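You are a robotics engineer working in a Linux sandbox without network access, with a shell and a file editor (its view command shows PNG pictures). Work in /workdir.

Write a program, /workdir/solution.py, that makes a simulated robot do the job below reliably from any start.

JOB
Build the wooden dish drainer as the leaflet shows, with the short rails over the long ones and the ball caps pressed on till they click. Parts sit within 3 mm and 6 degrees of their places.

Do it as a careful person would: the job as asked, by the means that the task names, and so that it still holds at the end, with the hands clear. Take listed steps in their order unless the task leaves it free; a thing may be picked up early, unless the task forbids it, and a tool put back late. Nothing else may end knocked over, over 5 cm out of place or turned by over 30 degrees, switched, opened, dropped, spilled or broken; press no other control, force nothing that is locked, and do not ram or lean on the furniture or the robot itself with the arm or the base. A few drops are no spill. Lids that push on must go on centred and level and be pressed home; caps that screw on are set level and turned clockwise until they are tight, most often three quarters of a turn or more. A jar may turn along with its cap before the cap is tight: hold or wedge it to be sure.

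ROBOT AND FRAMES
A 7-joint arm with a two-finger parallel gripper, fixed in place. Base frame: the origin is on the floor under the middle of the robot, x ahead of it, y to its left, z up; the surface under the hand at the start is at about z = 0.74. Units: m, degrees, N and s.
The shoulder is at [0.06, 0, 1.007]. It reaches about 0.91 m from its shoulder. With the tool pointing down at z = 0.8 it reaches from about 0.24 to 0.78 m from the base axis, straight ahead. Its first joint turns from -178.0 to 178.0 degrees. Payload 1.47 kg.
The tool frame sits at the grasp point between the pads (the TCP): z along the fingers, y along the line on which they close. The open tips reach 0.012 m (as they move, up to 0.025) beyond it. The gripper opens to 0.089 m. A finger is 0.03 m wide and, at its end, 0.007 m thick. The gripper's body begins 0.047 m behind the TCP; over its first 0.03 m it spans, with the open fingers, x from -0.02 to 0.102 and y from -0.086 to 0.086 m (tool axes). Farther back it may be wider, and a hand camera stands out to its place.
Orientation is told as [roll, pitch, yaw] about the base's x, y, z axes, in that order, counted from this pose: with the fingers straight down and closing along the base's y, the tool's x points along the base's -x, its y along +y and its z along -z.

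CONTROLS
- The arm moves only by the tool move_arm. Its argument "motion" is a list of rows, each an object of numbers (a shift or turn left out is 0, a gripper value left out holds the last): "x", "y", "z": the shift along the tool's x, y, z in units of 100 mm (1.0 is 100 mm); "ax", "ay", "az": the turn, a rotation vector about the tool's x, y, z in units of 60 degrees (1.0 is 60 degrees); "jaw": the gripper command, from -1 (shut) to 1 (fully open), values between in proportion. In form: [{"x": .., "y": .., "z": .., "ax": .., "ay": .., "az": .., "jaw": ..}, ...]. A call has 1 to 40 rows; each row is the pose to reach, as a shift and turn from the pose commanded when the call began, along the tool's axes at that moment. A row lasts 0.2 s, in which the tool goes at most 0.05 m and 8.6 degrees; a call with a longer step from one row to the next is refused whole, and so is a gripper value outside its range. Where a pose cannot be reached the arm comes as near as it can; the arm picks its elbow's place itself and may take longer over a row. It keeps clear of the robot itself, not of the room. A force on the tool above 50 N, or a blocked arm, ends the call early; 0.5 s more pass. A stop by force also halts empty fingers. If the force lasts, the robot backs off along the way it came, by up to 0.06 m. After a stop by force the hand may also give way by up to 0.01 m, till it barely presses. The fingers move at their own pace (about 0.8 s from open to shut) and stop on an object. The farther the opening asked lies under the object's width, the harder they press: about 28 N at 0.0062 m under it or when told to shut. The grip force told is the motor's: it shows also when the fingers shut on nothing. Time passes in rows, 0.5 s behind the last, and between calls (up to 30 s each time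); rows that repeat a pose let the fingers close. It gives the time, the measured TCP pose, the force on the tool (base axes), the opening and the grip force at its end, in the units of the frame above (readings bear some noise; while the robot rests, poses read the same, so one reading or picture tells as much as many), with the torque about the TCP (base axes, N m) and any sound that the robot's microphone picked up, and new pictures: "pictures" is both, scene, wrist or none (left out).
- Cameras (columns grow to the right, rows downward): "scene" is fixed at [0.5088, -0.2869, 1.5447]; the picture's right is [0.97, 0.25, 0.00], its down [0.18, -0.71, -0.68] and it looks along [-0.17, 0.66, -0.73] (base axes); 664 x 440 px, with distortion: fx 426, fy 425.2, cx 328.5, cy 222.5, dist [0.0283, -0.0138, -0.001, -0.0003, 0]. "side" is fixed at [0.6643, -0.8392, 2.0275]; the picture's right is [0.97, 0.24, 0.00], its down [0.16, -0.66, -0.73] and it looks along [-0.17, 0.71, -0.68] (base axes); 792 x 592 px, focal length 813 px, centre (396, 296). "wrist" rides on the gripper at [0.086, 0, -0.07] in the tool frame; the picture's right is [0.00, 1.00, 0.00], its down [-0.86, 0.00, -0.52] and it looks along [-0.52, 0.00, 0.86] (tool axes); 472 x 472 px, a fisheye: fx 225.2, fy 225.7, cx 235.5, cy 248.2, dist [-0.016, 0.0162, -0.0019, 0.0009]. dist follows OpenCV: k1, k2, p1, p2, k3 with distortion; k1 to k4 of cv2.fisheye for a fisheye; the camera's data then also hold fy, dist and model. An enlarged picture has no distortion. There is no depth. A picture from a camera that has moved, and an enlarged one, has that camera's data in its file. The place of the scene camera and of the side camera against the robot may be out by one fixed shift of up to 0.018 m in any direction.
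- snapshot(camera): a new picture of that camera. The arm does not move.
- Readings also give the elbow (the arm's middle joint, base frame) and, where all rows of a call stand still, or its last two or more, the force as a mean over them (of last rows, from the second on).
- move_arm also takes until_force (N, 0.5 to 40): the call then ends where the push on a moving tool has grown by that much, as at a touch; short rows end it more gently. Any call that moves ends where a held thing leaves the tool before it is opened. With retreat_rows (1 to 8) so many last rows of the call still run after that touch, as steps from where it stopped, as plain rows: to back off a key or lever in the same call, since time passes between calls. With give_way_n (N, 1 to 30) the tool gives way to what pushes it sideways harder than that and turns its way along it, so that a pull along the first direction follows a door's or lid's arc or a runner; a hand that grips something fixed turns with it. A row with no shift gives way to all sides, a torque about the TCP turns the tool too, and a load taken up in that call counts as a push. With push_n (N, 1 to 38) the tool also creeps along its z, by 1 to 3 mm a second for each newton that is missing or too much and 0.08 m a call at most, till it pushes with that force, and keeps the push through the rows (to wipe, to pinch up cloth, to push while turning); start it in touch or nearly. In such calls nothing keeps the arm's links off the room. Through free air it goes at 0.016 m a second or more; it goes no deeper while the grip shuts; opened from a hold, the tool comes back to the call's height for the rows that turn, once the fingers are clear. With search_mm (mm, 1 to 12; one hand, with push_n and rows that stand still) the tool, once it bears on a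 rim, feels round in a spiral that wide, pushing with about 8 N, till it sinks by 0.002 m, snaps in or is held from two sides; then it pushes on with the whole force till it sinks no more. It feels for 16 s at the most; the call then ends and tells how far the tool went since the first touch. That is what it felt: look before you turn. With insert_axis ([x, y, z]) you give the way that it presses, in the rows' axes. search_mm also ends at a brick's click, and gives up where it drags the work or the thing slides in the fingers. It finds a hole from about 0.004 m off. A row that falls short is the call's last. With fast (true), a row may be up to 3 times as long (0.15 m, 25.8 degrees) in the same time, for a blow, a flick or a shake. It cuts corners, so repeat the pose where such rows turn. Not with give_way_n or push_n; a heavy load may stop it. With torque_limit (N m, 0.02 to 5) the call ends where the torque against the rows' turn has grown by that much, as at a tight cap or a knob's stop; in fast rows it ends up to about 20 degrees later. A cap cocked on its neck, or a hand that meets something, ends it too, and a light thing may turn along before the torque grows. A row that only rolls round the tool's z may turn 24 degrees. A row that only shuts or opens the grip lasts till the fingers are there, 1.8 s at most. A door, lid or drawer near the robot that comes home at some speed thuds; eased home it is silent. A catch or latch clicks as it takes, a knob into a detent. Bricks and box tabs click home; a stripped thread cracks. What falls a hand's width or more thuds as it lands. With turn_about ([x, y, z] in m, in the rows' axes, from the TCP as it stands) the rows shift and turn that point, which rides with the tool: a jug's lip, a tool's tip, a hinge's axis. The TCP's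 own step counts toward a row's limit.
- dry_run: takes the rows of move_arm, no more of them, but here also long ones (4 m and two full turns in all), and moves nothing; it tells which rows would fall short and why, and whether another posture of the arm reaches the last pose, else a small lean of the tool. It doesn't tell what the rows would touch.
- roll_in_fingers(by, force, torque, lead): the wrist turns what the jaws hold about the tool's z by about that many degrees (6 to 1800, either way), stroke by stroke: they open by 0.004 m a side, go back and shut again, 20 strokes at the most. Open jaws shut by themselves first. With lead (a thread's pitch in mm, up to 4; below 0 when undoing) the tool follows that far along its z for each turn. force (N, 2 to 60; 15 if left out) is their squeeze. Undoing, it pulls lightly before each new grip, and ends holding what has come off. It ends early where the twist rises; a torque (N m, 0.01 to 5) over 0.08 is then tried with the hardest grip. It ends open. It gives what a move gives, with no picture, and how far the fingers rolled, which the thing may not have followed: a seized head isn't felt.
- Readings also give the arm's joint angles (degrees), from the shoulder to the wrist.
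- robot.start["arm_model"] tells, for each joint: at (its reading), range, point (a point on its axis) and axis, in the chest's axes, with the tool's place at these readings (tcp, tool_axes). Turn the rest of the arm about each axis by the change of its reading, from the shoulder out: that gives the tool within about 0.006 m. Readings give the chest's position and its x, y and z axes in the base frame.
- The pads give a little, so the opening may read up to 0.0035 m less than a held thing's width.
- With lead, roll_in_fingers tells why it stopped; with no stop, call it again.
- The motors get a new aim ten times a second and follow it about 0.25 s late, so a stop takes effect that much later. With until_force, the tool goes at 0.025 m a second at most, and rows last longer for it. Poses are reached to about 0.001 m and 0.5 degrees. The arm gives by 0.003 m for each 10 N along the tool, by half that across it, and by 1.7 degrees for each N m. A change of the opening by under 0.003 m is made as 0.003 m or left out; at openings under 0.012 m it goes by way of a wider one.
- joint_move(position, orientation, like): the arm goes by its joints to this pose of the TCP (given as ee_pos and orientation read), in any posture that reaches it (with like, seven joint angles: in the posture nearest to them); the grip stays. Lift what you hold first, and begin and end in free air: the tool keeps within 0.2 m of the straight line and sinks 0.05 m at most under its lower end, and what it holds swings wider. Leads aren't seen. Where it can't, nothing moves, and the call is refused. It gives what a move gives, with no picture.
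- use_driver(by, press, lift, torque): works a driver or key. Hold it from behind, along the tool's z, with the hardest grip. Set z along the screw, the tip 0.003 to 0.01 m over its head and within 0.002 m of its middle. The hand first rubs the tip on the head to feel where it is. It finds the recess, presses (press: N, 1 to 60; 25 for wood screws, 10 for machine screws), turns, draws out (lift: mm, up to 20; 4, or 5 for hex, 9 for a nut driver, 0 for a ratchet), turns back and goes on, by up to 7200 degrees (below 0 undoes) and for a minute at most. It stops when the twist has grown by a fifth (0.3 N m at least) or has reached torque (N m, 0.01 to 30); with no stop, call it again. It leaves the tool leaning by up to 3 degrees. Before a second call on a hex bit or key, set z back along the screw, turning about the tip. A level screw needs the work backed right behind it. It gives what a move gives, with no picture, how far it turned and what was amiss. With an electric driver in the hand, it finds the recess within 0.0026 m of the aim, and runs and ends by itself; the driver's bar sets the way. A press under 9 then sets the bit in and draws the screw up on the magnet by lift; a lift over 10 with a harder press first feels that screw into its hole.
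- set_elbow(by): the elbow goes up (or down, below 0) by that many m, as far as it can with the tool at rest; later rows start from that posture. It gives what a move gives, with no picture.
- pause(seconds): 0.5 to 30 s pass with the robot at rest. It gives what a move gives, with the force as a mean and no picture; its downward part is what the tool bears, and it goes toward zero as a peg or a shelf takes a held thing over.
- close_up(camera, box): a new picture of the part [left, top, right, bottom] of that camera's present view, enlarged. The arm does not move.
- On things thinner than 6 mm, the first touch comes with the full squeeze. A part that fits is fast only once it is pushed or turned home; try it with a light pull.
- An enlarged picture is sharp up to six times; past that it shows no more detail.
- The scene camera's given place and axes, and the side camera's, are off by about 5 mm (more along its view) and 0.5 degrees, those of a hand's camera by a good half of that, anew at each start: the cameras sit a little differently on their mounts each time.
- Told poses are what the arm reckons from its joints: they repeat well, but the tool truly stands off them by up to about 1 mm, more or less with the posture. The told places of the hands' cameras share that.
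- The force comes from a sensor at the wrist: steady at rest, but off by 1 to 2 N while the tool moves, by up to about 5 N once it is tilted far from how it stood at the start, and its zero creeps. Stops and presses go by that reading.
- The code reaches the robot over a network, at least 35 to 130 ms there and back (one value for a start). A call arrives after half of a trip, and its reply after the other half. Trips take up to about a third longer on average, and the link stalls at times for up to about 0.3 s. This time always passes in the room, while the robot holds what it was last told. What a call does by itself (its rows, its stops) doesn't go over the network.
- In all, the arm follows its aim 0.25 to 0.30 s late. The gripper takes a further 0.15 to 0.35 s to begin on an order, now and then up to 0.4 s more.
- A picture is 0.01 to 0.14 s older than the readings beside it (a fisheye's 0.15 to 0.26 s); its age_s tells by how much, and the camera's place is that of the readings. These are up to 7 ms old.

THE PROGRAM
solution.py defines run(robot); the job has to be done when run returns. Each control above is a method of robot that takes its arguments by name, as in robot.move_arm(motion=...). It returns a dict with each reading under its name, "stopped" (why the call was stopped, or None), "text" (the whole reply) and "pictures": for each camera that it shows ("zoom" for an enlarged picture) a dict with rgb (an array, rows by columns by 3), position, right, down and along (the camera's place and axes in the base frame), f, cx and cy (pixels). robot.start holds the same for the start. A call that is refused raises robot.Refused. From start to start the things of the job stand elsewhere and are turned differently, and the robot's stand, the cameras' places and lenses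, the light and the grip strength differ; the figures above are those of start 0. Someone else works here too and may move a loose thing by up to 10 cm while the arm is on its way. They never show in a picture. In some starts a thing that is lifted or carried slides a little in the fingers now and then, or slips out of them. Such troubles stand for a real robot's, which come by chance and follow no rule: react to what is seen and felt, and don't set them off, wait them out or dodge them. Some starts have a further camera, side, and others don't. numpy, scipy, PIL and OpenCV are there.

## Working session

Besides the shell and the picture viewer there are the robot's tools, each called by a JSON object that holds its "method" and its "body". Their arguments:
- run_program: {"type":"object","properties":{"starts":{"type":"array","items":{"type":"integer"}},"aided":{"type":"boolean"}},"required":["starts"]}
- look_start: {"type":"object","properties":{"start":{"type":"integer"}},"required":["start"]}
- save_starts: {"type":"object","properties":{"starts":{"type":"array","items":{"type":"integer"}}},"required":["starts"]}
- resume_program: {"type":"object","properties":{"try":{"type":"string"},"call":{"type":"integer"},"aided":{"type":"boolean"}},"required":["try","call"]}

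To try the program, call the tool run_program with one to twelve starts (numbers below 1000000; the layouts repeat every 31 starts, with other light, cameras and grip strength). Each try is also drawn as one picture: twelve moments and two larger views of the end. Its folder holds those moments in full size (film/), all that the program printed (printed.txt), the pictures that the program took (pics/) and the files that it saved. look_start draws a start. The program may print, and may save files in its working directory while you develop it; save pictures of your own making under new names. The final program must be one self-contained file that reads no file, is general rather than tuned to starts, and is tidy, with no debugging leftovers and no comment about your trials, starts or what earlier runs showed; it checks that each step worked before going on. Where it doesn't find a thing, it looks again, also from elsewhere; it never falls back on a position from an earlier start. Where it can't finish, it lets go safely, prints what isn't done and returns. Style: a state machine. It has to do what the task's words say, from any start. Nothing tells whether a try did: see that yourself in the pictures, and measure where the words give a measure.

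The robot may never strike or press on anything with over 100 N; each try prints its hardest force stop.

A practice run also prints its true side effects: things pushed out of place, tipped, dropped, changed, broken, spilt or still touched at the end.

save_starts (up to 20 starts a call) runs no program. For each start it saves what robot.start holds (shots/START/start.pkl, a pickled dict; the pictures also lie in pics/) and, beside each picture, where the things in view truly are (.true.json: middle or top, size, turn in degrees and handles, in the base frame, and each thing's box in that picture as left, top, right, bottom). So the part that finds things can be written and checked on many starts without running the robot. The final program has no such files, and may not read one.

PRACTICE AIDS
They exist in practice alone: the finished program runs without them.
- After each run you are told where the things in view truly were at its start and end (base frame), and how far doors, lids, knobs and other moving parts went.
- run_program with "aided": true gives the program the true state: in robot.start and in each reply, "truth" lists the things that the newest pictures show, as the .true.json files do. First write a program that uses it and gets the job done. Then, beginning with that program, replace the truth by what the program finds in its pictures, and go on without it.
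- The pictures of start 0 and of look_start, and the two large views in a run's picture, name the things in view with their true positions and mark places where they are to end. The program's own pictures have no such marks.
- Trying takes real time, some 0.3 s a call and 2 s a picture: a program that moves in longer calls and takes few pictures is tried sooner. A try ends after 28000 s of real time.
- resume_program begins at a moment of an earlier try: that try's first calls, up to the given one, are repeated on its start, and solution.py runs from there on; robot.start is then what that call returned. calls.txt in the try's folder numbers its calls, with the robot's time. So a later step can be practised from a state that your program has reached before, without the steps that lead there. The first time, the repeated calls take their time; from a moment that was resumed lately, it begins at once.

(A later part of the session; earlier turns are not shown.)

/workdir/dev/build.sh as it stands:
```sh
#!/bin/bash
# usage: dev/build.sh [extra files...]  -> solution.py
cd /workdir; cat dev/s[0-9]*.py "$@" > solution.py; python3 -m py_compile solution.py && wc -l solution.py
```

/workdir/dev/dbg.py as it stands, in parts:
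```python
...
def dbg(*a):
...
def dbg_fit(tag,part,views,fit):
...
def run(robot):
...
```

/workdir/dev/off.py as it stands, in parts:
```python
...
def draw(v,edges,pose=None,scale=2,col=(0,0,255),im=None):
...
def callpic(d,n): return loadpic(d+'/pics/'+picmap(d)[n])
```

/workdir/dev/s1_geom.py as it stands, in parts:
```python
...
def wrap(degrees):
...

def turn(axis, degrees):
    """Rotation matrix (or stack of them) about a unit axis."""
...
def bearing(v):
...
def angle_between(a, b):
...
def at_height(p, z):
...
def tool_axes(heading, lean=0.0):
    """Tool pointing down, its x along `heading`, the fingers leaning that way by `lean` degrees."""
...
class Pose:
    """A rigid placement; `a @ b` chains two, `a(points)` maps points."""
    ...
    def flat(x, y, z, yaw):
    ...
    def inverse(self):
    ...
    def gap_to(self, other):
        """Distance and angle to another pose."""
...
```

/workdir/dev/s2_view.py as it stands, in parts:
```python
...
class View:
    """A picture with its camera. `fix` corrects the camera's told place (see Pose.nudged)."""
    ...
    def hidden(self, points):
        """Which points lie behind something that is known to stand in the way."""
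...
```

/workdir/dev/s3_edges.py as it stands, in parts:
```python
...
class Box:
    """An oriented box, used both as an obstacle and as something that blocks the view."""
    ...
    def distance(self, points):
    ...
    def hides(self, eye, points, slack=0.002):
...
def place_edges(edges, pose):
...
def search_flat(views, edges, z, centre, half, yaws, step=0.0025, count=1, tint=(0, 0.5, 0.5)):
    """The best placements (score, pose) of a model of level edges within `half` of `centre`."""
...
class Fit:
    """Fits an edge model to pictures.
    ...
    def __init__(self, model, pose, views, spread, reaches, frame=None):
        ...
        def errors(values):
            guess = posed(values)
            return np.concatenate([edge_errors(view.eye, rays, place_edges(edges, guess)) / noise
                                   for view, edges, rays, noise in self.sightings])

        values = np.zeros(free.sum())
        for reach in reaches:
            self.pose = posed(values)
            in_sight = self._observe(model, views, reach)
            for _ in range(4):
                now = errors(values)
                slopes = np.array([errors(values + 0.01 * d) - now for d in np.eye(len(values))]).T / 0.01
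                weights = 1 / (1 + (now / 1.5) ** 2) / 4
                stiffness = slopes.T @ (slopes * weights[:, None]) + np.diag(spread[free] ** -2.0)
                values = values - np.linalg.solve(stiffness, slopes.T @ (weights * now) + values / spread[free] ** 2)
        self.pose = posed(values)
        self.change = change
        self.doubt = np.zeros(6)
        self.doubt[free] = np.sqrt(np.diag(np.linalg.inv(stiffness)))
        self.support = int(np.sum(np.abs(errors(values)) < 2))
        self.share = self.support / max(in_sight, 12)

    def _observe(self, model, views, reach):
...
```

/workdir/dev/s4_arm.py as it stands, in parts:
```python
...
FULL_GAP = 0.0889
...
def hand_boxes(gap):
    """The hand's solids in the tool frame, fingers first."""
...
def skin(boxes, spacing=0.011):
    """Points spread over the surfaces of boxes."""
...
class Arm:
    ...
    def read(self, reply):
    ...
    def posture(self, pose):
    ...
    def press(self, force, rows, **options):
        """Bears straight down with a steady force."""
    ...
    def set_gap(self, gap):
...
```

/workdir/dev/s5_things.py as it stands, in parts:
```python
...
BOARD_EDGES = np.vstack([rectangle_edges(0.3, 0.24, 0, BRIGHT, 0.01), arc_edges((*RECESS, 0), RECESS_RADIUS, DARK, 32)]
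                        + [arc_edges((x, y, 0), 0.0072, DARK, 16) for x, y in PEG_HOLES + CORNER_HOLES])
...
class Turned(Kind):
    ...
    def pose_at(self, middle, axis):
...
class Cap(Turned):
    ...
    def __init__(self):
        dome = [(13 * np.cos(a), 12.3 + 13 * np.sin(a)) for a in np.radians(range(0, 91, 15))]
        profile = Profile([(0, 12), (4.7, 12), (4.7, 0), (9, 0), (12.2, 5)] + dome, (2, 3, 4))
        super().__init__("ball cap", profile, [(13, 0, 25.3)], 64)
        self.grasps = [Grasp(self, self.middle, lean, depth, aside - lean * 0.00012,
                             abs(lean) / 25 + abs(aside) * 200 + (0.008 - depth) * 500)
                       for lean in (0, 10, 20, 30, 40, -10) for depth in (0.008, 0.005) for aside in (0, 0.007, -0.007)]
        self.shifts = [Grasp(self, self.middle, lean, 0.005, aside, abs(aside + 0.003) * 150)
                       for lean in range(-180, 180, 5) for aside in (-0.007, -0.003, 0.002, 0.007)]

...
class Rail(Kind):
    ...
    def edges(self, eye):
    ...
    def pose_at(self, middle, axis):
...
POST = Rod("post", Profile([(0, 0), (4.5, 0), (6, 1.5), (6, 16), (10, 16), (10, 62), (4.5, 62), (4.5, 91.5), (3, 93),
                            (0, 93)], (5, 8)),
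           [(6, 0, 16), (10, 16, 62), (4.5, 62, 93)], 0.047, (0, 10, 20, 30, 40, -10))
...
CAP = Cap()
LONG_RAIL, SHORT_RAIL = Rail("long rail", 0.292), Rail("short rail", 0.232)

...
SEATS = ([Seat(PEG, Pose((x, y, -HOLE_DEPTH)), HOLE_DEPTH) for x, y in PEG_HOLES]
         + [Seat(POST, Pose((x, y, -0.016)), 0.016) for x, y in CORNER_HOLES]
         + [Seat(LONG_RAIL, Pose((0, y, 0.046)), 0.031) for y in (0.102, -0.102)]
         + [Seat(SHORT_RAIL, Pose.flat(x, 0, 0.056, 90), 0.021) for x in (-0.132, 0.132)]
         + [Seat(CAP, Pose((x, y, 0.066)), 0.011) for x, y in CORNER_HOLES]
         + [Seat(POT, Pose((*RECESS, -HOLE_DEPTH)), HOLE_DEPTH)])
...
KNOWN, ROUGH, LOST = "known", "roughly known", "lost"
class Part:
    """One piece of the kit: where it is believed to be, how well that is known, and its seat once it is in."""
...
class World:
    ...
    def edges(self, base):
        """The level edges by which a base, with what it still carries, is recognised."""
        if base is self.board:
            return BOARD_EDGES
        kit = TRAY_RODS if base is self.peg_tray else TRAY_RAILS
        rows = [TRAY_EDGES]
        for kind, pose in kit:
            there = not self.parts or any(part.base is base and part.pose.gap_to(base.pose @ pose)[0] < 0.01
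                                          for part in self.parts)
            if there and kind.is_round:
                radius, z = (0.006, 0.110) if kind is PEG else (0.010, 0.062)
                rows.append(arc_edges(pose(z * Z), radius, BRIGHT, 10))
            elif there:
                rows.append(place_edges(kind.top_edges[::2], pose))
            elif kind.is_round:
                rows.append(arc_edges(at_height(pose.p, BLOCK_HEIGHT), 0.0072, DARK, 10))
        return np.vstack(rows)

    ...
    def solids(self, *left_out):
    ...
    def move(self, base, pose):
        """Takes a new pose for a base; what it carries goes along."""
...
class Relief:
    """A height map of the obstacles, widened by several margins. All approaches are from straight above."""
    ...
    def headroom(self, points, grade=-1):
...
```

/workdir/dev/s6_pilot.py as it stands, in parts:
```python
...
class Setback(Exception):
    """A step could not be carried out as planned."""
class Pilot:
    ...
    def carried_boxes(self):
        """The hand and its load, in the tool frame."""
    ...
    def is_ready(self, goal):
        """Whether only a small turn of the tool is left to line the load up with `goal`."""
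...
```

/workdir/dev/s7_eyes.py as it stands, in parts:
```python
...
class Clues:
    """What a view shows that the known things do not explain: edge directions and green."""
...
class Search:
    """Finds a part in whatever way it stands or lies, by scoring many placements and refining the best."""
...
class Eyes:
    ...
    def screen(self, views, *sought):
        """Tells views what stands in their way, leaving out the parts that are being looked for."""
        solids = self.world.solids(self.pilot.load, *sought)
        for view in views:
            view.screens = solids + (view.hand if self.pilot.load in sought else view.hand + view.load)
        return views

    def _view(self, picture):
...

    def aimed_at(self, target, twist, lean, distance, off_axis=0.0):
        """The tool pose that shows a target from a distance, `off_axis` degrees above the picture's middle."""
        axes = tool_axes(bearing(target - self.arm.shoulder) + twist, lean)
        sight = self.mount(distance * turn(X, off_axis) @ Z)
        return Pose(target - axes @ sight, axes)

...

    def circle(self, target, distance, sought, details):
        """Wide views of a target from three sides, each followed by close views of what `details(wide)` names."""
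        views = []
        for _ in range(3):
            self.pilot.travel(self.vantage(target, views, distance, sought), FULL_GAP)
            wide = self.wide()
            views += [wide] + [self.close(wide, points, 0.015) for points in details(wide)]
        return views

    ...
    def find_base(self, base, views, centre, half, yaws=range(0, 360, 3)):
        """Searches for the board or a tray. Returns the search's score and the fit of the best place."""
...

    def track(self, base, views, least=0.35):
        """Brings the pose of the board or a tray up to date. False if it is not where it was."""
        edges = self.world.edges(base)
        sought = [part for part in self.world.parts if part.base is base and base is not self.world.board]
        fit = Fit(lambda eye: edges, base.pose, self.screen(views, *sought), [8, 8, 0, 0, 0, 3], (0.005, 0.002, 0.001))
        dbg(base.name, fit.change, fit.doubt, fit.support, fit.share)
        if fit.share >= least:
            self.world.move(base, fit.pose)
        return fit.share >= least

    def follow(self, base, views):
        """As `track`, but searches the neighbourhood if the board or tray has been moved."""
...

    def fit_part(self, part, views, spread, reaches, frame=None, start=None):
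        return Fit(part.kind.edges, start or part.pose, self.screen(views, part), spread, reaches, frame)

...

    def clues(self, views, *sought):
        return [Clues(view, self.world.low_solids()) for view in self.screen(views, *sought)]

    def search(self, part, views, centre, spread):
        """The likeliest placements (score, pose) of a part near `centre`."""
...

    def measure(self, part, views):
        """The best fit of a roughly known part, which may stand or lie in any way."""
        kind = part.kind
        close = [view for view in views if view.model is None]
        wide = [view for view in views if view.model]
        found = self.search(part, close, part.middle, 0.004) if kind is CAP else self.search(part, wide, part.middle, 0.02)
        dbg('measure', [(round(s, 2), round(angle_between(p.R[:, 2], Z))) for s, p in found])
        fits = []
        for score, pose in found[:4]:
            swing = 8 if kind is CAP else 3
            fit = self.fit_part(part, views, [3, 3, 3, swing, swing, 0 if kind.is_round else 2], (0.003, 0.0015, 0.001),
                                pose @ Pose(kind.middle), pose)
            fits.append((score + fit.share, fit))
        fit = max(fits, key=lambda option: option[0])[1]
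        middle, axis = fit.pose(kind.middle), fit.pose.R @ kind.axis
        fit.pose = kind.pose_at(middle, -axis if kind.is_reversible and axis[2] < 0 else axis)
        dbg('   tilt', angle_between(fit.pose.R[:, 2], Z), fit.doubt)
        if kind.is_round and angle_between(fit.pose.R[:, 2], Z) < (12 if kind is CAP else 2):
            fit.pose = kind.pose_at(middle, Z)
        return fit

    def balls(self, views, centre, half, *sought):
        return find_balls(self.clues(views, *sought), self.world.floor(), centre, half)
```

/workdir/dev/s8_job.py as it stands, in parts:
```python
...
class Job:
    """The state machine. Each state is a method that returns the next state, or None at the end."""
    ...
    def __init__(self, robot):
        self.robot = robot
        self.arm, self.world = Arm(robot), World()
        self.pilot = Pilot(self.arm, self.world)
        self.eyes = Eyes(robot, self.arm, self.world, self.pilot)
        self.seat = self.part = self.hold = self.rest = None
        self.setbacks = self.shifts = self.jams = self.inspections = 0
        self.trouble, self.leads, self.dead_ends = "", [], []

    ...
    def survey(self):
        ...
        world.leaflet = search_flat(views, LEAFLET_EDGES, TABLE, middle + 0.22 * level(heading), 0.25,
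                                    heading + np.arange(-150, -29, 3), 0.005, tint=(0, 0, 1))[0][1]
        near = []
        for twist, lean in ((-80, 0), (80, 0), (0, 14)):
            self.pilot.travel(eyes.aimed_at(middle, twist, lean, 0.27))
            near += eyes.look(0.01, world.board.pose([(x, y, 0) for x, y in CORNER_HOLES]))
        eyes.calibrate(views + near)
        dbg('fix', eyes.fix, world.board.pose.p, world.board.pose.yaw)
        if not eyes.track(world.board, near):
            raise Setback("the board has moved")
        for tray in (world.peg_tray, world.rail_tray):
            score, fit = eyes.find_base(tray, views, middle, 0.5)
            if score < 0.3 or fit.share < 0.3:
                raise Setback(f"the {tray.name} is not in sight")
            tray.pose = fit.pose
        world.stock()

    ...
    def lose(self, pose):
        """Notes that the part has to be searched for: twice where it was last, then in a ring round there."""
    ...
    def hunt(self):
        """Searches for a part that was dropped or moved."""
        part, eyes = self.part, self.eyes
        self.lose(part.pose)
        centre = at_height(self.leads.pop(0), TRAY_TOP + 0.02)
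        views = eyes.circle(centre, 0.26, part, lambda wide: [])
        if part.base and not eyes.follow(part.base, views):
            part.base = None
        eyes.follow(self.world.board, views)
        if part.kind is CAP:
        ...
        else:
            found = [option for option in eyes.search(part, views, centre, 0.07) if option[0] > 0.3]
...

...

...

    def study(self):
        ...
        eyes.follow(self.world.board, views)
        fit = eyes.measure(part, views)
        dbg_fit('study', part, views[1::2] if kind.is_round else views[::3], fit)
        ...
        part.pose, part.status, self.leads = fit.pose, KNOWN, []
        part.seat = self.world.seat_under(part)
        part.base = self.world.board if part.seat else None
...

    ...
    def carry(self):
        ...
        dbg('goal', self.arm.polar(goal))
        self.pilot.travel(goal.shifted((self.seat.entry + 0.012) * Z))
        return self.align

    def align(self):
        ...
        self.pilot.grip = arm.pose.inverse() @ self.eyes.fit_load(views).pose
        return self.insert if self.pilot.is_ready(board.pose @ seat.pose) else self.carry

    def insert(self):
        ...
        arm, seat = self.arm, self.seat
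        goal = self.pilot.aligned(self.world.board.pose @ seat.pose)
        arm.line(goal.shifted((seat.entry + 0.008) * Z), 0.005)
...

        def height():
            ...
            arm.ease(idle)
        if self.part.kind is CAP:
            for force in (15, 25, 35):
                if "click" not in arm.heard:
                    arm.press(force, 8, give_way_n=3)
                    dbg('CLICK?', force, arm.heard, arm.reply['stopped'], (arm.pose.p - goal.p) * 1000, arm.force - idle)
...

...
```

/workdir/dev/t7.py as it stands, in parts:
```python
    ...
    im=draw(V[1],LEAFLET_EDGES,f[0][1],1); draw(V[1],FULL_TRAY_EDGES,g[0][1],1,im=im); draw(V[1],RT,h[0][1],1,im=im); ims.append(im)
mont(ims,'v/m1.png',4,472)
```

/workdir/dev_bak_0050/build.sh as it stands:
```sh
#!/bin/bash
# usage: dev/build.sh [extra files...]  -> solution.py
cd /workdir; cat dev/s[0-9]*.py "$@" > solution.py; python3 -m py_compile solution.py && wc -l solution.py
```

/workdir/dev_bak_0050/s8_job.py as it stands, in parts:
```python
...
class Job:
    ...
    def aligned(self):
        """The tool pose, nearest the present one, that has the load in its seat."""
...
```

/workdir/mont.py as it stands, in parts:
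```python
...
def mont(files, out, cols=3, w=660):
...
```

View /workdir/v/a.png

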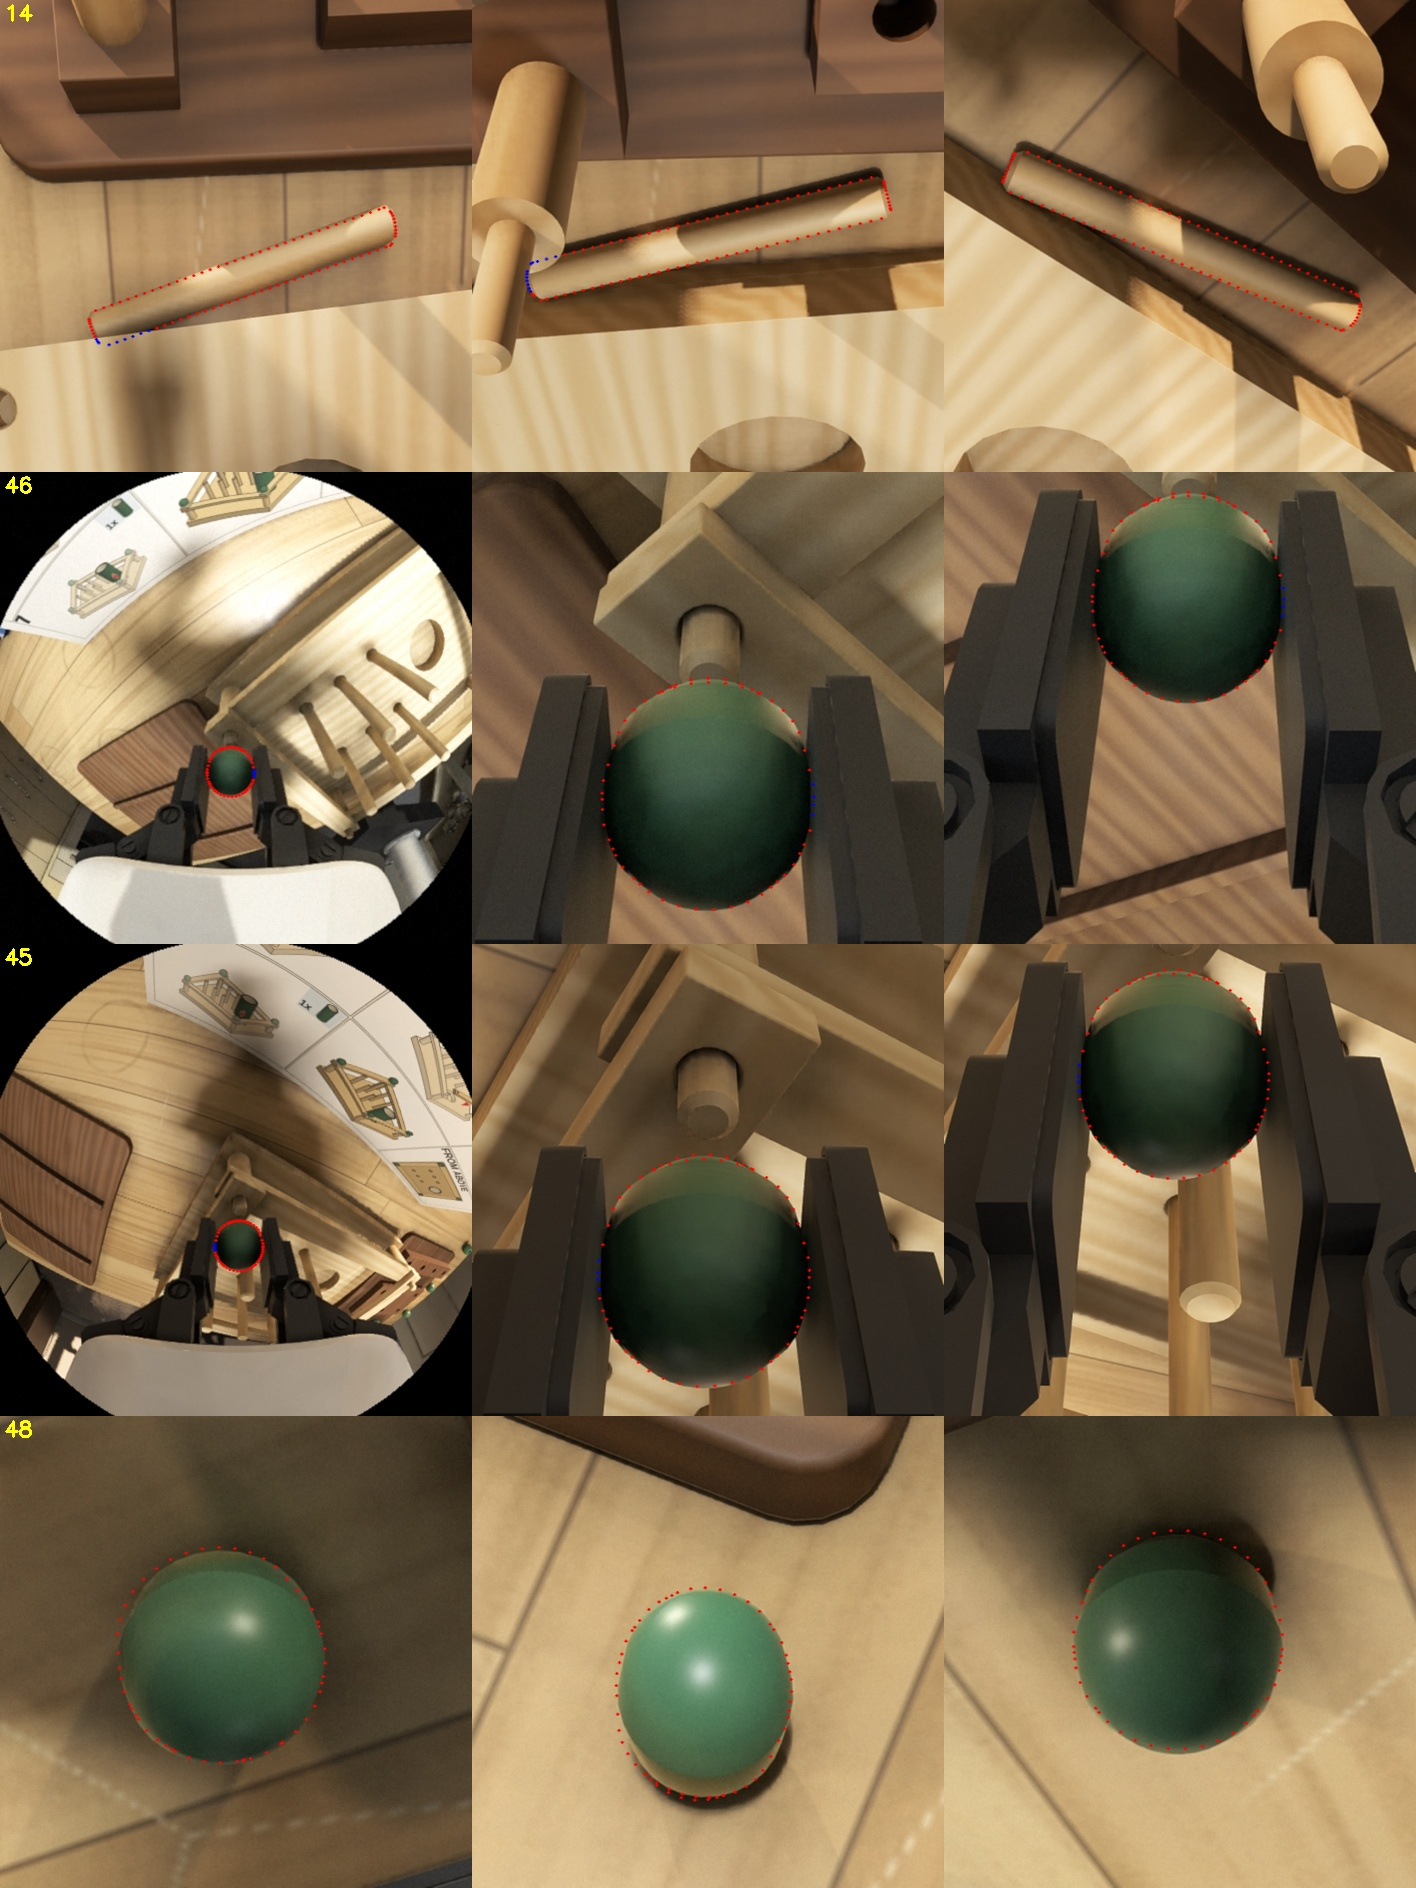

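```bash
cd /workdir; sed -i 's/+ dome, (2, 3, 4))/+ dome, (2, 3, 5))/' dev/s5_things.py; cat > dev/fits.py <<'E'
exec(open('/workdir/dev/off.py').read())
def load_fits(d):
    out=[]; f=open(d+'/fits.pkl','rb'); tags={}
    lines=open(d+'/debug.txt').read().split('\n')
    for a,b in zip(lines,lines[1:]):
        if b.startswith('   pic'): tags[int(b.split()[1])]=a.split()[0]
    while True:
        try: e=pickle.load(f)
        except EOFError: break
        e['tag']=tags.get(e['n']); e['dir']=d; out.append(e)
    return out
def fit_views(e):
    vs=[]
    for s in e['views']:
        v=View(callpic(e['dir'],int(s['pic'].split('_')[0])),np.zeros(6)); v.pose=Pose(*s['pose']); v.screens=[Box(Pose(p,R),-h,h) for p,R,h in s['screens']]; vs.append(v)
    return vs
E
cat > /tmp/t.py <<'E'
exec(open('/workdir/dev/fits.py').read())
import time
rng=np.random.default_rng(0); ims=[]
for d in sorted(glob.glob('runs/013*')):
  for e in load_fits(d):
    if e['tag']=='study' and e['kind']=='ball cap':
        vs=fit_views(e); low=vs[0].screens[:7]; R=Relief(low); m=Pose(*e['fit'])(CAP.middle)
        t0=time.time(); S=Search(CAP,[Clues(v,low) for v in vs],R,R,rng); F=S.run(m,.004,.0008,12000)
        f=Fit(CAP.edges,F[0][1],vs,[3,3,3,8,8,0],(.0015,.001,.0006),F[0][1]@Pose(CAP.middle))
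        print(d[-2:],e['n'],[(round(float(s),2),round(angle_between(p.R[:,2],Z))) for s,p in F[:9]],'fit',round(angle_between(f.pose.R[:,2],Z),1),round(f.share,2),round(time.time()-t0,1))
        if F[0][0]>.3: ims+=[draw(v,CAP.edges(f.pose.inverse()(v.eye)),f.pose,1) for v in vs]
mont(ims[:27],'v/m1.png',6,320)
E
python3 /tmp/t.py
```

```text
t1 44 [(0.83, 8), (0.83, 8), (0.81, 11), (0.81, 9), (0.81, 13), (0.81, 10), (0.79, 12), (0.79, 10), (0.79, 77)] fit 0.9 0.65 5.7
t1 46 [(0.91, 1), (0.81, 8), (0.8, 9), (0.8, 9), (0.79, 11), (0.77, 10), (0.76, 12), (0.75, 13), (0.75, 13)] fit 0.6 0.89 5.7
10 43 [(0.85, 3), (0.83, 11), (0.82, 12), (0.81, 11), (0.8, 12), (0.8, 10), (0.8, 8), (0.8, 15), (0.78, 29)] fit 1.0 0.65 5.7
10 47 [(-0.08, 82), (-0.08, 82), (-0.09, 81), (-0.09, 81), (-0.09, 31), (-0.09, 82), (-0.09, 31), (-0.1, 29), (-0.1, 25)] fit 81.7 0.68 5.5
10 49 [(0.0, 76), (0.0, 76), (-0.0, 76), (-0.01, 76), (-0.04, 105), (-0.04, 106), (-0.04, 105), (-0.04, 105), (-0.04, 105)] fit 75.9 0.38 5.8
10 51 [(-0.03, 74), (-0.03, 74), (-0.04, 54), (-0.04, 54), (-0.04, 54), (-0.04, 54), (-0.04, 74), (-0.04, 10), (-0.05, 86)] fit 73.9 0.26 5.5
t3 44 [(0.85, 1), (0.79, 10), (0.78, 8), (0.77, 9), (0.77, 11), (0.77, 15), (0.76, 78), (0.75, 8), (0.74, 23)] fit 0.9 0.61 6.1
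t3 48 [(0.8, 3), (0.79, 8), (0.79, 8), (0.78, 11), (0.75, 9), (0.73, 8), (0.72, 167), (0.72, 80), (0.72, 40)] fit 2.4 0.74 6.0
t3 50 [(0.78, 1), (0.72, 8), (0.72, 7), (0.72, 7), (0.72, 8), (0.71, 11), (0.7, 11), (0.68, 16), (0.68, 32)] fit 0.7 0.67 5.8
t3 54 [(-0.16, 26), (-0.18, 32), (-0.18, 25), (-0.18, 23), (-0.18, 31), (-0.18, 23), (-0.18, 25), (-0.18, 22), (-0.18, 10)] fit 23.6 0.4 5.4
t3 55 [(0.43, 97), (0.42, 97), (0.41, 98), (0.41, 97), (0.4, 37), (0.4, 51), (0.39, 26), (0.39, 51), (0.39, 51)] fit 96.6 0.47 5.7
t3 56 [(0.62, 179), (0.61, 75), (0.59, 74), (0.58, 89), (0.57, 70), (0.57, 74), (0.57, 89), (0.56, 66), (0.56, 66)] fit 179.7 0.97 6.0
t3 57 [(0.49, 159), (0.47, 159), (0.47, 156), (0.47, 157), (0.47, 157), (0.46, 168), (0.46, 156), (0.45, 156), (0.43, 159)] fit 159.6 0.5 5.8
```

View /workdir/v/m1.png

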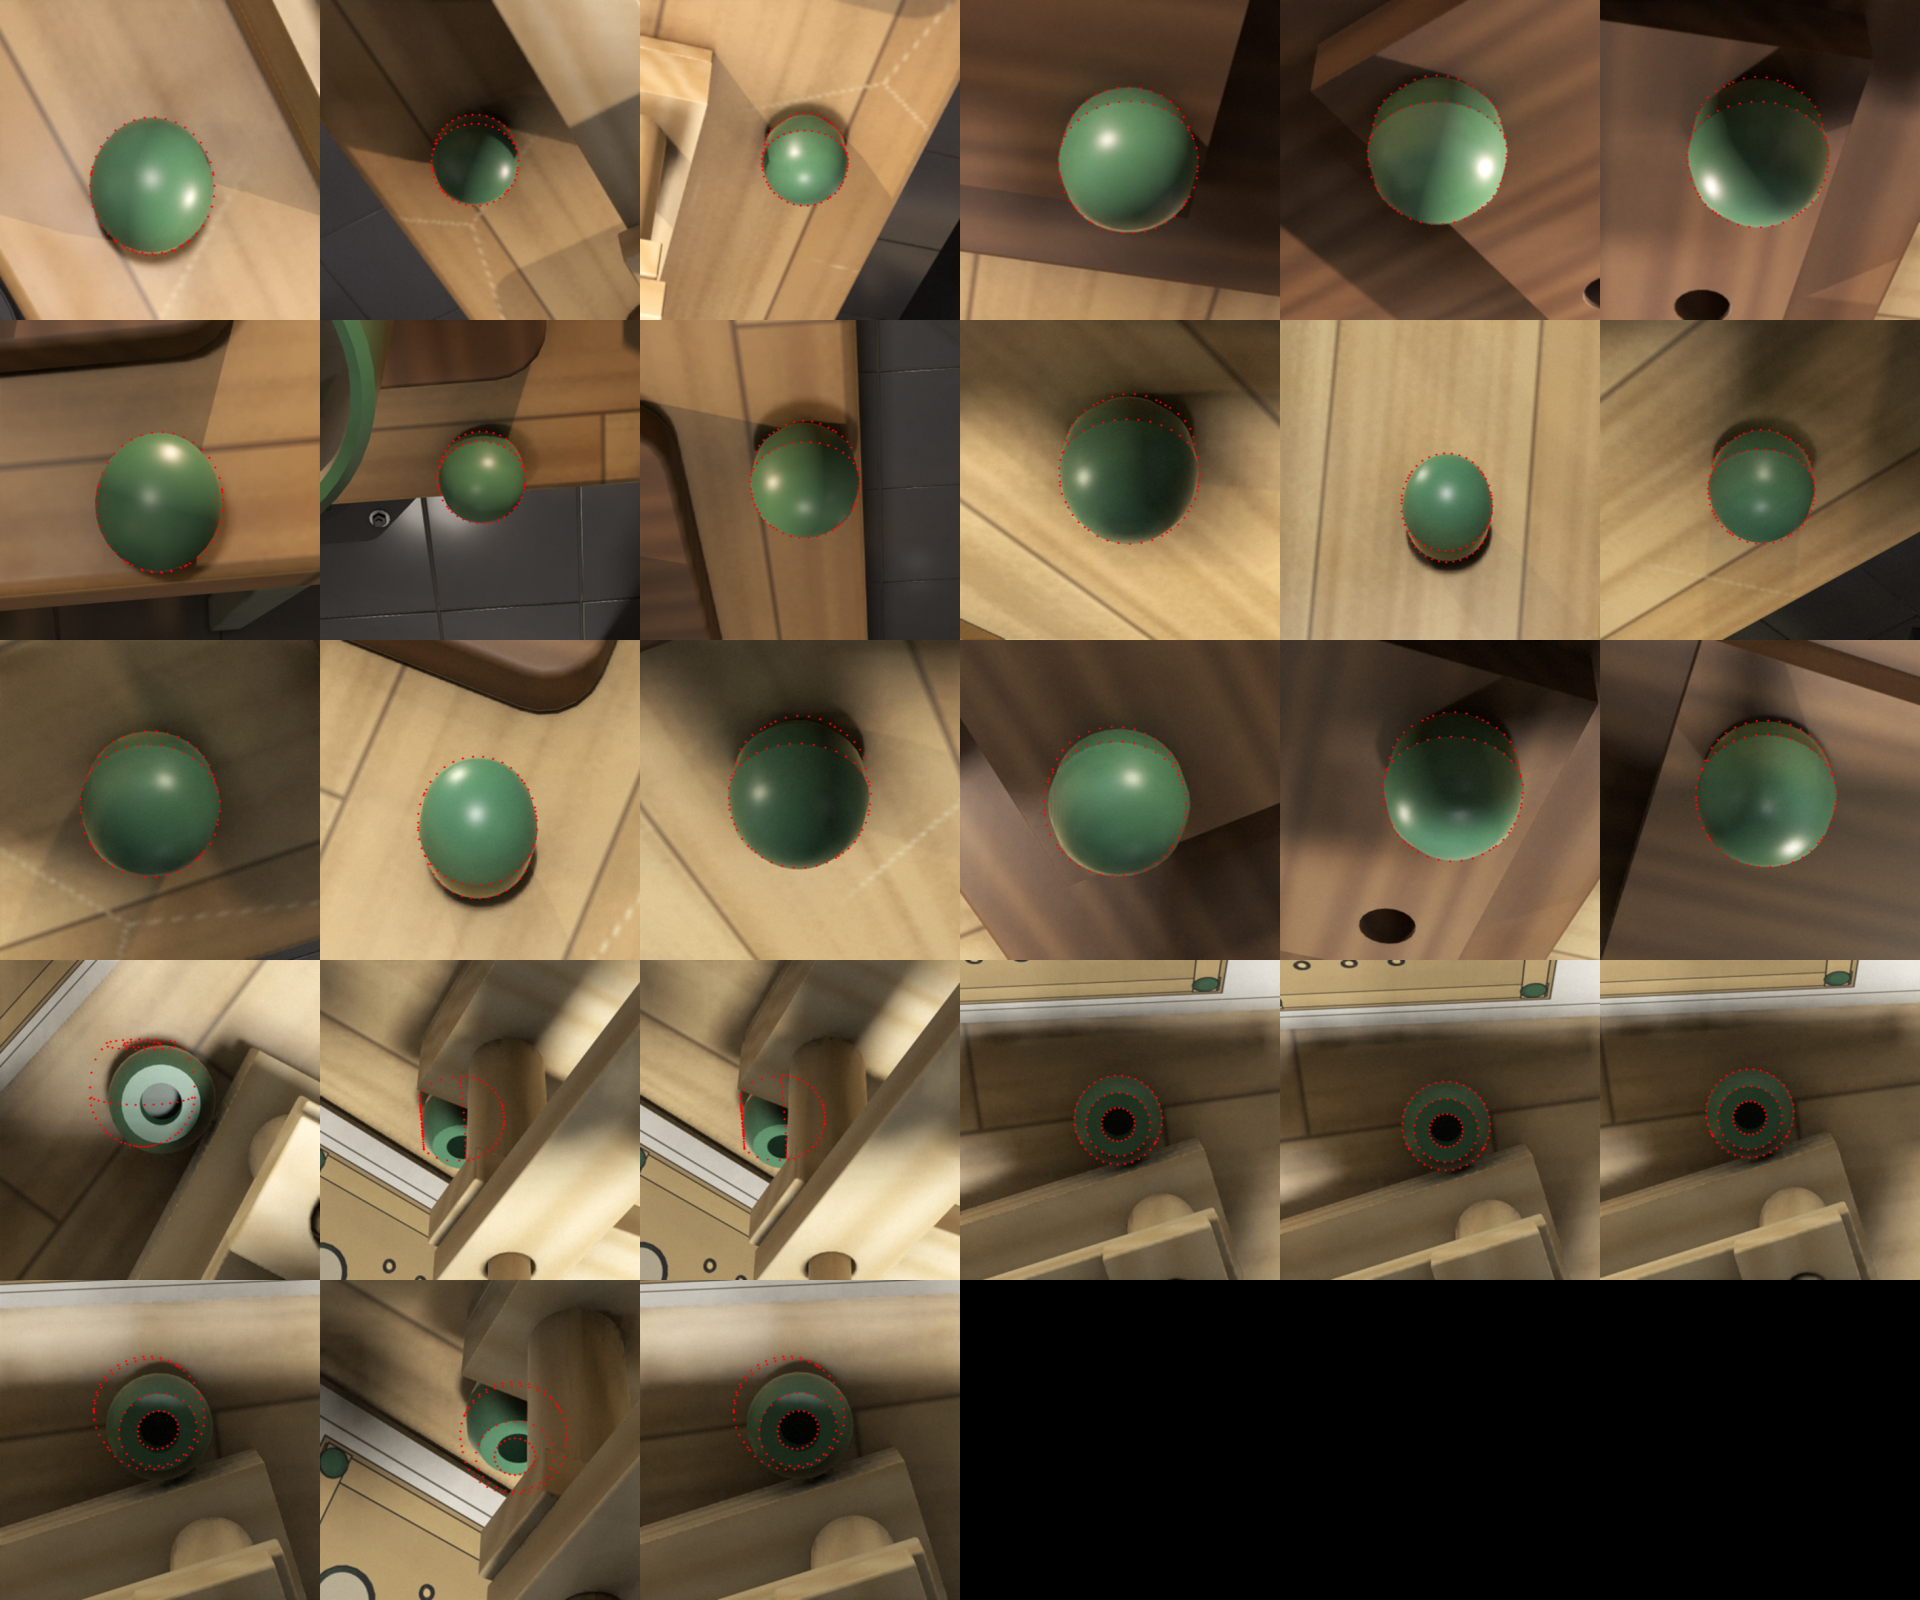

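```bash
cd /workdir; python3 - <<'E'
def sub(f,a,b,n=1):
    s=open(f).read(); assert s.count(a)>=1,(f,a); open(f,'w').write(s.replace(a,b) if n==0 else s.replace(a,b,n))
f='dev/s3_edges.py'
sub(f,"in_sight = self._observe(model, views, reach)","self.in_sight = self._observe(model, views, reach)")
sub(f,"max(in_sight, 12)","max(self.in_sight, 12)")
E
cat > /tmp/t.py <<'E'
exec(open('/workdir/dev/fits.py').read())
import re
ims=[]
for d in sorted(glob.glob('runs/013*')):
  l=[l for l in open(d+'/debug.txt') if l.startswith('fix')][0]; n=[float(x) for x in re.findall(r'-?\d+\.?\d*',l)]; B=Pose.flat(*n[6:9],n[9])
  for e in load_fits(d):
    if e['tag'] in('stayed','seated') and e['kind'] in ('ball cap','short rail'):
        vs=fit_views(e); cap=e['kind']=='ball cap'
        E=np.vstack([BOARD_EDGES]+[place_edges(s.kind.top_edges,s.pose) for s in SEATS if s.kind is LONG_RAIL or (cap and s.kind is SHORT_RAIL)])
        a=Fit(lambda eye:E,B,vs,[1,1,0,0,0,.2],(.002,.001)); b=Fit(lambda eye:E,B,vs,[8,8,0,0,0,3],(.005,.002,.001))
        print(d[-2:],e['n'],e['tag'],e['kind'],a.change[[0,1,5]].round(2),a.support,a.in_sight,round(a.share,2),'|',b.change[[0,1,5]].round(2),b.support)
        if cap and e['tag']=='stayed':
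            s=min([s for s in SEATS if s.kind is POST],key=lambda s:np.linalg.norm(B(s.pose.p)-e['fit'][0])); P=a.pose@s.pose
            for v in vs: v.screens=[x for x in v.screens if np.linalg.norm((x.pose.p-P.p)[:2])>.008 or x.pose.p[2]>.845]
            f=Fit(POST.edges,P,vs,[.5,.5,0,1,1,0],(.002,.001,.0006))
            print('    pin',((f.pose(.093*Z)-P(.093*Z))*1000).round(2),f.change.round(2),f.support,f.in_sight)
            v=vs[1]; ed=place_edges(POST.edges(f.pose.inverse()(v.eye)),f.pose); im=draw(v,ed[~v.hidden(ed[:,:3])],None,1); ed=place_edges(E,a.pose); ims.append(draw(v,ed[~v.hidden(ed[:,:3])],None,1,(255,0,0),im))
mont(ims,'v/m1.png',3,472)
E
python3 /tmp/t.py
```

```text
t1 38 stayed short rail [-0.17  0.57 -0.08] 193 408 0.47 | [-0.18  0.57 -0.09] 193
t1 39 seated short rail [ 0.12  0.57 -0.1 ] 208 421 0.49 | [ 0.19  0.51 -0.17] 211
t1 41 stayed short rail [-0.4   0.17  0.24] 179 440 0.41 | [-0.42  0.15  0.25] 179
t1 42 seated short rail [-0.17  0.09  0.01] 163 423 0.39 | [-0.17  0.01 -0.  ] 151
10 38 stayed short rail [ 0.07  0.6  -0.23] 176 406 0.43 | [ 0.06  0.6  -0.26] 172
10 39 seated short rail [-0.22  0.6  -0.08] 215 415 0.52 | [-0.19  0.59 -0.1 ] 216
10 41 stayed short rail [-0.17  0.65 -0.14] 182 422 0.43 | [-0.17  0.67 -0.15] 183
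10 42 seated short rail [ 0.1   0.55 -0.18] 183 385 0.48 | [ 0.12  0.57 -0.19] 181
10 45 stayed ball cap [-0.56  0.65 -0.16] 120 335 0.36 | [-0.64  0.64 -0.18] 123
    pin [-0.96 -0.32 -0.  ] [-0.03 -0.62  0.    0.18  0.3   0.  ] 98 145
10 46 seated ball cap [-0.54 -0.16 -0.16] 104 433 0.24 | [-1.55  0.06 -0.28] 110
t3 38 stayed short rail [0.4  0.23 0.05] 224 408 0.55 | [0.4  0.23 0.05] 225
t3 39 seated short rail [-0.4   0.68  0.02] 229 426 0.54 | [-0.47  0.72  0.03] 226
t3 41 stayed short rail [-0.29  0.87 -0.01] 152 433 0.35 | [-0.41  0.98  0.09] 168
t3 42 seated short rail [ 0.01  0.77 -0.11] 196 418 0.47 | [-0.    0.81 -0.11] 192
t3 46 stayed ball cap [ 0.34  1.15 -0.03] 122 313 0.39 | [ 0.3   1.17 -0.04] 121
    pin [ 1.07 -0.35 -0.01] [-0.09  0.12  0.   -0.13  0.72  0.  ] 71 171
t3 47 seated ball cap [-0.22  0.31  0.2 ] 170 423 0.4 | [-0.27  0.34  0.2 ] 171
t3 52 stayed ball cap [-0.07  0.71 -0.08] 174 455 0.38 | [-0.01  0.75 -0.06] 177
    pin [-0.45 -0.11 -0.01] [ 0.54  0.17  0.    0.32 -0.52  0.  ] 57 238
t3 53 seated ball cap [-0.13  0.83  0.02] 205 507 0.4 | [-0.08  0.85  0.05] 204
```

View /workdir/v/m1.png

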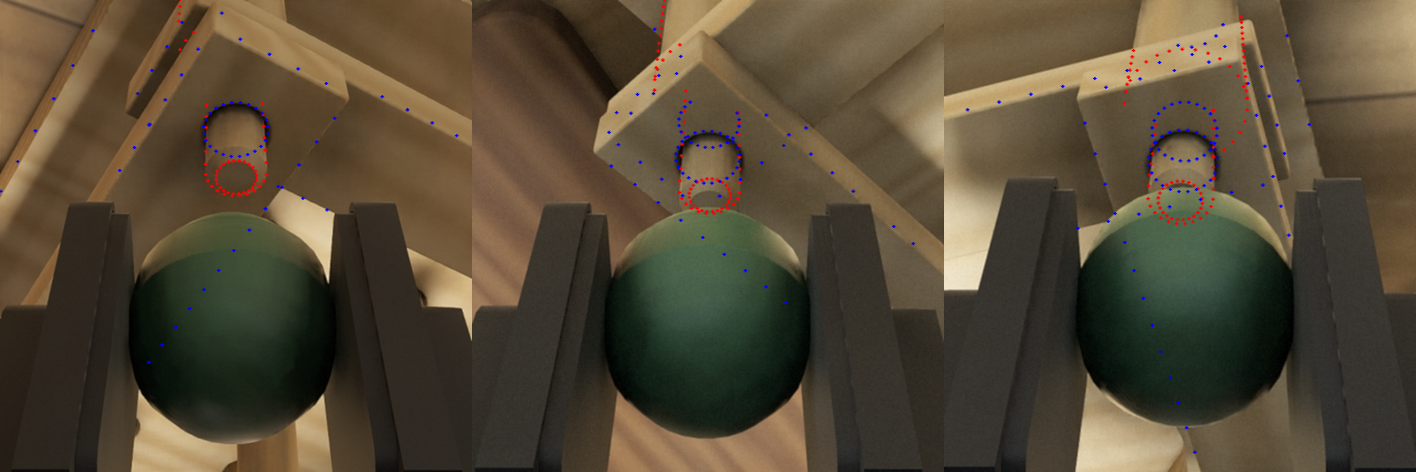

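```bash
cd /workdir; python3 - <<'E'
import re
def sub(f,a,b,n=1):
    s=open(f).read(); assert s.count(a)>=1,(f,a); open(f,'w').write(s.replace(a,b) if n==0 else s.replace(a,b,n))
def between(f,a,b,new):
    s=open(f).read(); i=s.index(a); j=s.index(b,i); open(f,'w').write(s[:i]+new+s[j:])
f='dev/s5_things.py'
sub(f,'''            return BOARD_EDGES
''','''            return np.vstack([BOARD_EDGES] + [place_edges(part.kind.top_edges, part.seat.pose)
                                              for part in self.parts if part.seat and not part.kind.is_round])
''')
f='dev/s7_eyes.py'
between(f,'    def aimed_at(','    def circle(','''    def aimed_at(self, target, twist, lean, distance, above=0.0, aside=0.0):
        """The tool pose that shows a target from a distance, some degrees above and beside the picture's middle."""
        axes = tool_axes(bearing(target - self.arm.shoulder) + twist, lean)
        return Pose(target - axes @ self.mount(distance * turn(X, above) @ turn(Y, aside) @ Z), axes)

    def vantage(self, target, earlier, distance, sought):
        """A reachable pose with a clear sight of a target, from a side unlike those of `earlier` views."""
        pilot = self.pilot
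        cloud, relief = skin(pilot.carried_boxes() + hand_boxes(FULL_GAP)), Relief(self.world.solids(pilot.load))
        screens = [box for box in self.world.solids(pilot.load, sought) if 0.002 < box.distance(target) < 0.2]
        rim = target + 0.012 * np.vstack([np.eye(3), -np.eye(3)[:2]])
        best, choice = np.inf, None
        for twist, lean, further, above, aside in self.rng.uniform([-140, -15, 0, 0, -25], [140, 35, 1, 30, 25], (400, 5)):
            pose = self.aimed_at(target, twist, lean, distance + 0.15 * further ** 2, above, aside)
            eye = pose(self.mount.p)
            apart = min([angle_between(eye - target, view.eye - target) for view in earlier], default=60)
            cost = (max(0, 60 - apart) ** 2 / 500 + 1.5 * further ** 2 + np.hypot(above, aside) / 40
                    + max(0, 30 - angle_between(eye - target, Z)) / 30 + self.arm.aim.gap_to(pose)[1] / 120)
            if cost < best and self.arm.posture(pose).easy and relief.headroom(pose(cloud)) > pilot.HEADROOM:
                cost += 8 * np.mean(np.any([box.hides(eye, rim) for box in screens], 0))
                if cost < best:
                    best, choice = cost, pose
        if choice is None:
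            raise Setback("there is nowhere to look from")
        return choice

''')
between(f,'    def track(','    def fit_part(','''    def track(self, base, views):
        """Brings the pose of the board or a tray up to date. False if the views speak against it being there."""
        edges = self.world.edges(base)
        sought = [part for part in self.world.parts if part.base is base and base is not self.world.board]
        fit = Fit(lambda eye: edges, base.pose, self.screen(views, *sought), [1, 1, 0, 0, 0, 0.2], (0.002, 0.001))
        if fit.in_sight < 60:
            return True
        rivals = [Fit(lambda eye: edges, base.pose, views, [8, 8, 0, 0, 0, 3], (0.005, 0.002, 0.001))]
        if rivals[0].share < 0.33:
            rivals.append(self.find_base(base, views, base.pose.p, 0.13, base.pose.yaw + np.arange(-60, 61, 3))[1])
        for rival in rivals:
            if rival.share > 0.3 and rival.support > 1.25 * fit.support + 10:
                fit = rival
        dbg(base.name, (base.pose.inverse() @ fit.pose).p * 1000, wrap(fit.pose.yaw - base.pose.yaw), fit.support, fit.share)
        if fit.share > 0.22:
            self.world.move(base, fit.pose)
        return fit.share > 0.22

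''')
sub(f,'''        for view in views:
            view.screens = view.hand + view.load
        score, pose = search_flat(views, edges, base.top, centre, half, yaws, 0.004)[0]
''','''        for view in views:
            view.screens = view.hand + view.load
        score, pose = search_flat(views, edges, base.top, centre, half, yaws, 0.004)[0]
''')
sub(f,'''    def clues(self''','''    def target(self, seat, views):
        """Where a seat is. A cap's seat follows the tip of its pin, as the post has some play."""
        pose = self.world.board.pose @ seat.pose
        if seat.kind is CAP:
            post = min((part for part in self.world.parts if part.kind is POST),
                       key=lambda part: np.linalg.norm(part.middle - pose.p))
            fit = self.fit_part(post, views, [0.5, 0.5, 0, 1, 1, 0], (0.002, 0.001, 0.0006))
            dbg_fit('pin', post, views, fit)
            if fit.share > 0.25:
                pose = Pose(at_height(fit.pose(POST.height * Z), pose.p[2]), pose.R)
        return pose

    def clues(self''')
between(f,'    def measure(','    def balls(','''    def measure(self, part, views):
        """The pose of a roughly known part, which may stand or lie in any way; None if it is not there."""
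        kind = part.kind
        searched = [view for view in views if (view.model is None) == (kind is CAP)]
        found = self.search(part, searched, part.middle, 0.004 if kind is CAP else 0.02)
        swing = 8 if kind is CAP else 3
        spread = [3, 3, 3, swing, swing, 0 if kind.is_round else 2]
        fits = [(score, self.fit_part(part, views, spread, (0.003, 0.0015, 0.001)[kind is CAP:],
                                      pose @ Pose(kind.middle), pose)) for score, pose in found[:4]]
        score, fit = max(fits, key=lambda option: option[0] + 0.5 * option[1].share)
        dbg('measure', score, [(round(float(s), 2), round(angle_between(p.R[:, 2], Z))) for s, p in found[:7]], fit.doubt)
        dbg_fit('study', part, views[1::2] if kind.is_round else views[::3], fit)
        if score < 0.3 or fit.share < 0.3:
            return None
        middle, axis = fit.pose(kind.middle), fit.pose.R @ kind.axis
        axis = -axis if kind.is_reversible and axis[2] < 0 else axis
        is_upright = kind.is_round and angle_between(axis, Z) < (8 if kind is CAP else 2)
        return kind.pose_at(middle, Z if is_upright else axis)

''')
f='dev/s8_job.py'
sub(f,'eyes.follow(','eyes.track(',0)
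between(f,'        fit = eyes.measure(part, views)','        part.seat = self.world.seat_under','''        pose = eyes.measure(part, views)
        if pose is None:
            self.dead_ends.append(part.middle)
            self.lose(part.pose)
            raise Setback(f"a {kind.name} is not where it was")
        part.pose, part.status, self.leads = pose, KNOWN, []
''')
sub(f,'(self.seat.entry + 0.012) * Z','(self.seat.entry + (0.025 if self.part.kind is CAP else 0.012)) * Z')
sub(f,'''        return self.insert if self.pilot.is_ready(board.pose @ seat.pose) else self.carry''','''        self.target = self.eyes.target(seat, views)
        return self.insert if self.pilot.is_ready(self.target) else self.carry''')
sub(f,'self.pilot.aligned(self.world.board.pose @ seat.pose)','self.pilot.aligned(self.target)')
sub(f,'self.hold = self.rest = None','self.hold = self.rest = self.target = None')
sub(f,'''        if self.part.kind is CAP:
            for force in (15, 25, 35):''','''        if self.part.kind is CAP and height() < seat.entry - 0.002:
            for force in (15, 25, 35):''')
sub(f,'arm.press(force, 8, give_way_n=3)','arm.press(force, 8)')
E
cat >> dev/dbg.py <<'E'
_choose=Job.choose
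def _dump_choose(self):
    w=self.world; P=lambda p:(p.p.tolist(),p.R.tolist())
    st=dict(call=_CALL[0],fix=self.eyes.fix.tolist(),leaflet=P(w.leaflet),bases=[P(b.pose) for b in w.bases],
        parts=[(p.kind.name,P(p.pose),w.bases.index(p.base) if p.base else -1,p.status,SEATS.index(p.seat) if p.seat else -1) for p in w.parts])
    open('states.txt','a').write(repr(st)+'\n'); dbg('   state at call',_CALL[0],'seated',sum(p.seat is not None for p in w.parts))
    return _choose(self)
_dump_choose.__name__='choose'; Job.choose=_dump_choose
def restore(self,st):
    w=self.world; K={s.kind.name:s.kind for s in SEATS}; self.eyes.fix=np.array(st['fix']); w.leaflet=Pose(*st['leaflet'])
    for b,p in zip(w.bases,st['bases']): b.pose=Pose(*p)
    w.parts=[]
    for n,p,b,status,s in st['parts']:
        q=Part(K[n],Pose(*p),w.bases[b] if b>=0 else None,status); q.seat=SEATS[s] if s>=0 else None; w.parts.append(q)
E
cat > dev/resume.py <<'E'
#!/usr/bin/env python3
# usage: dev/resume.py run_dir:call [run_dir:call ...] -> writes dev/r_state.py (state chosen by nearest board/tool pose)
import sys
S=[]
for a in sys.argv[1:]:
    d,c=a.split(':'); sts=[eval(l) for l in open(f'/workdir/runs/{d}/states.txt')]; st=[s for s in sts if s['call']==int(c)][-1]; S.append(st)
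open('/workdir/dev/r_state.py','w').write(f'''
_STATES={S!r}
_init=Job.__init__
def _resumed(self,robot):
    r=robot.move_arm(motion=[dict(x=0.0)],pictures='wrist'); r['arm_model']={{'point':[0,[.06,0,0]]}}; robot.start=r; _CALL[0]=0
    _init(self,robot); self.arm.set_gap(self.arm.gap)
    b=[t for t in r['truth'] if 'board' in t['name']]
    st=min(_STATES,key=lambda s:np.linalg.norm(np.array(s['bases'][0][0][:2])-b[0]['centre'][:2])) if b else _STATES[0]
    restore(self,st); _CALL[0]=st['call']+1; self.find_board=self.choose
Job.__init__=_resumed
''')
E
chmod +x dev/resume.py; dev/build.sh dev/dbg.py
```

```text
1947 solution.py
```

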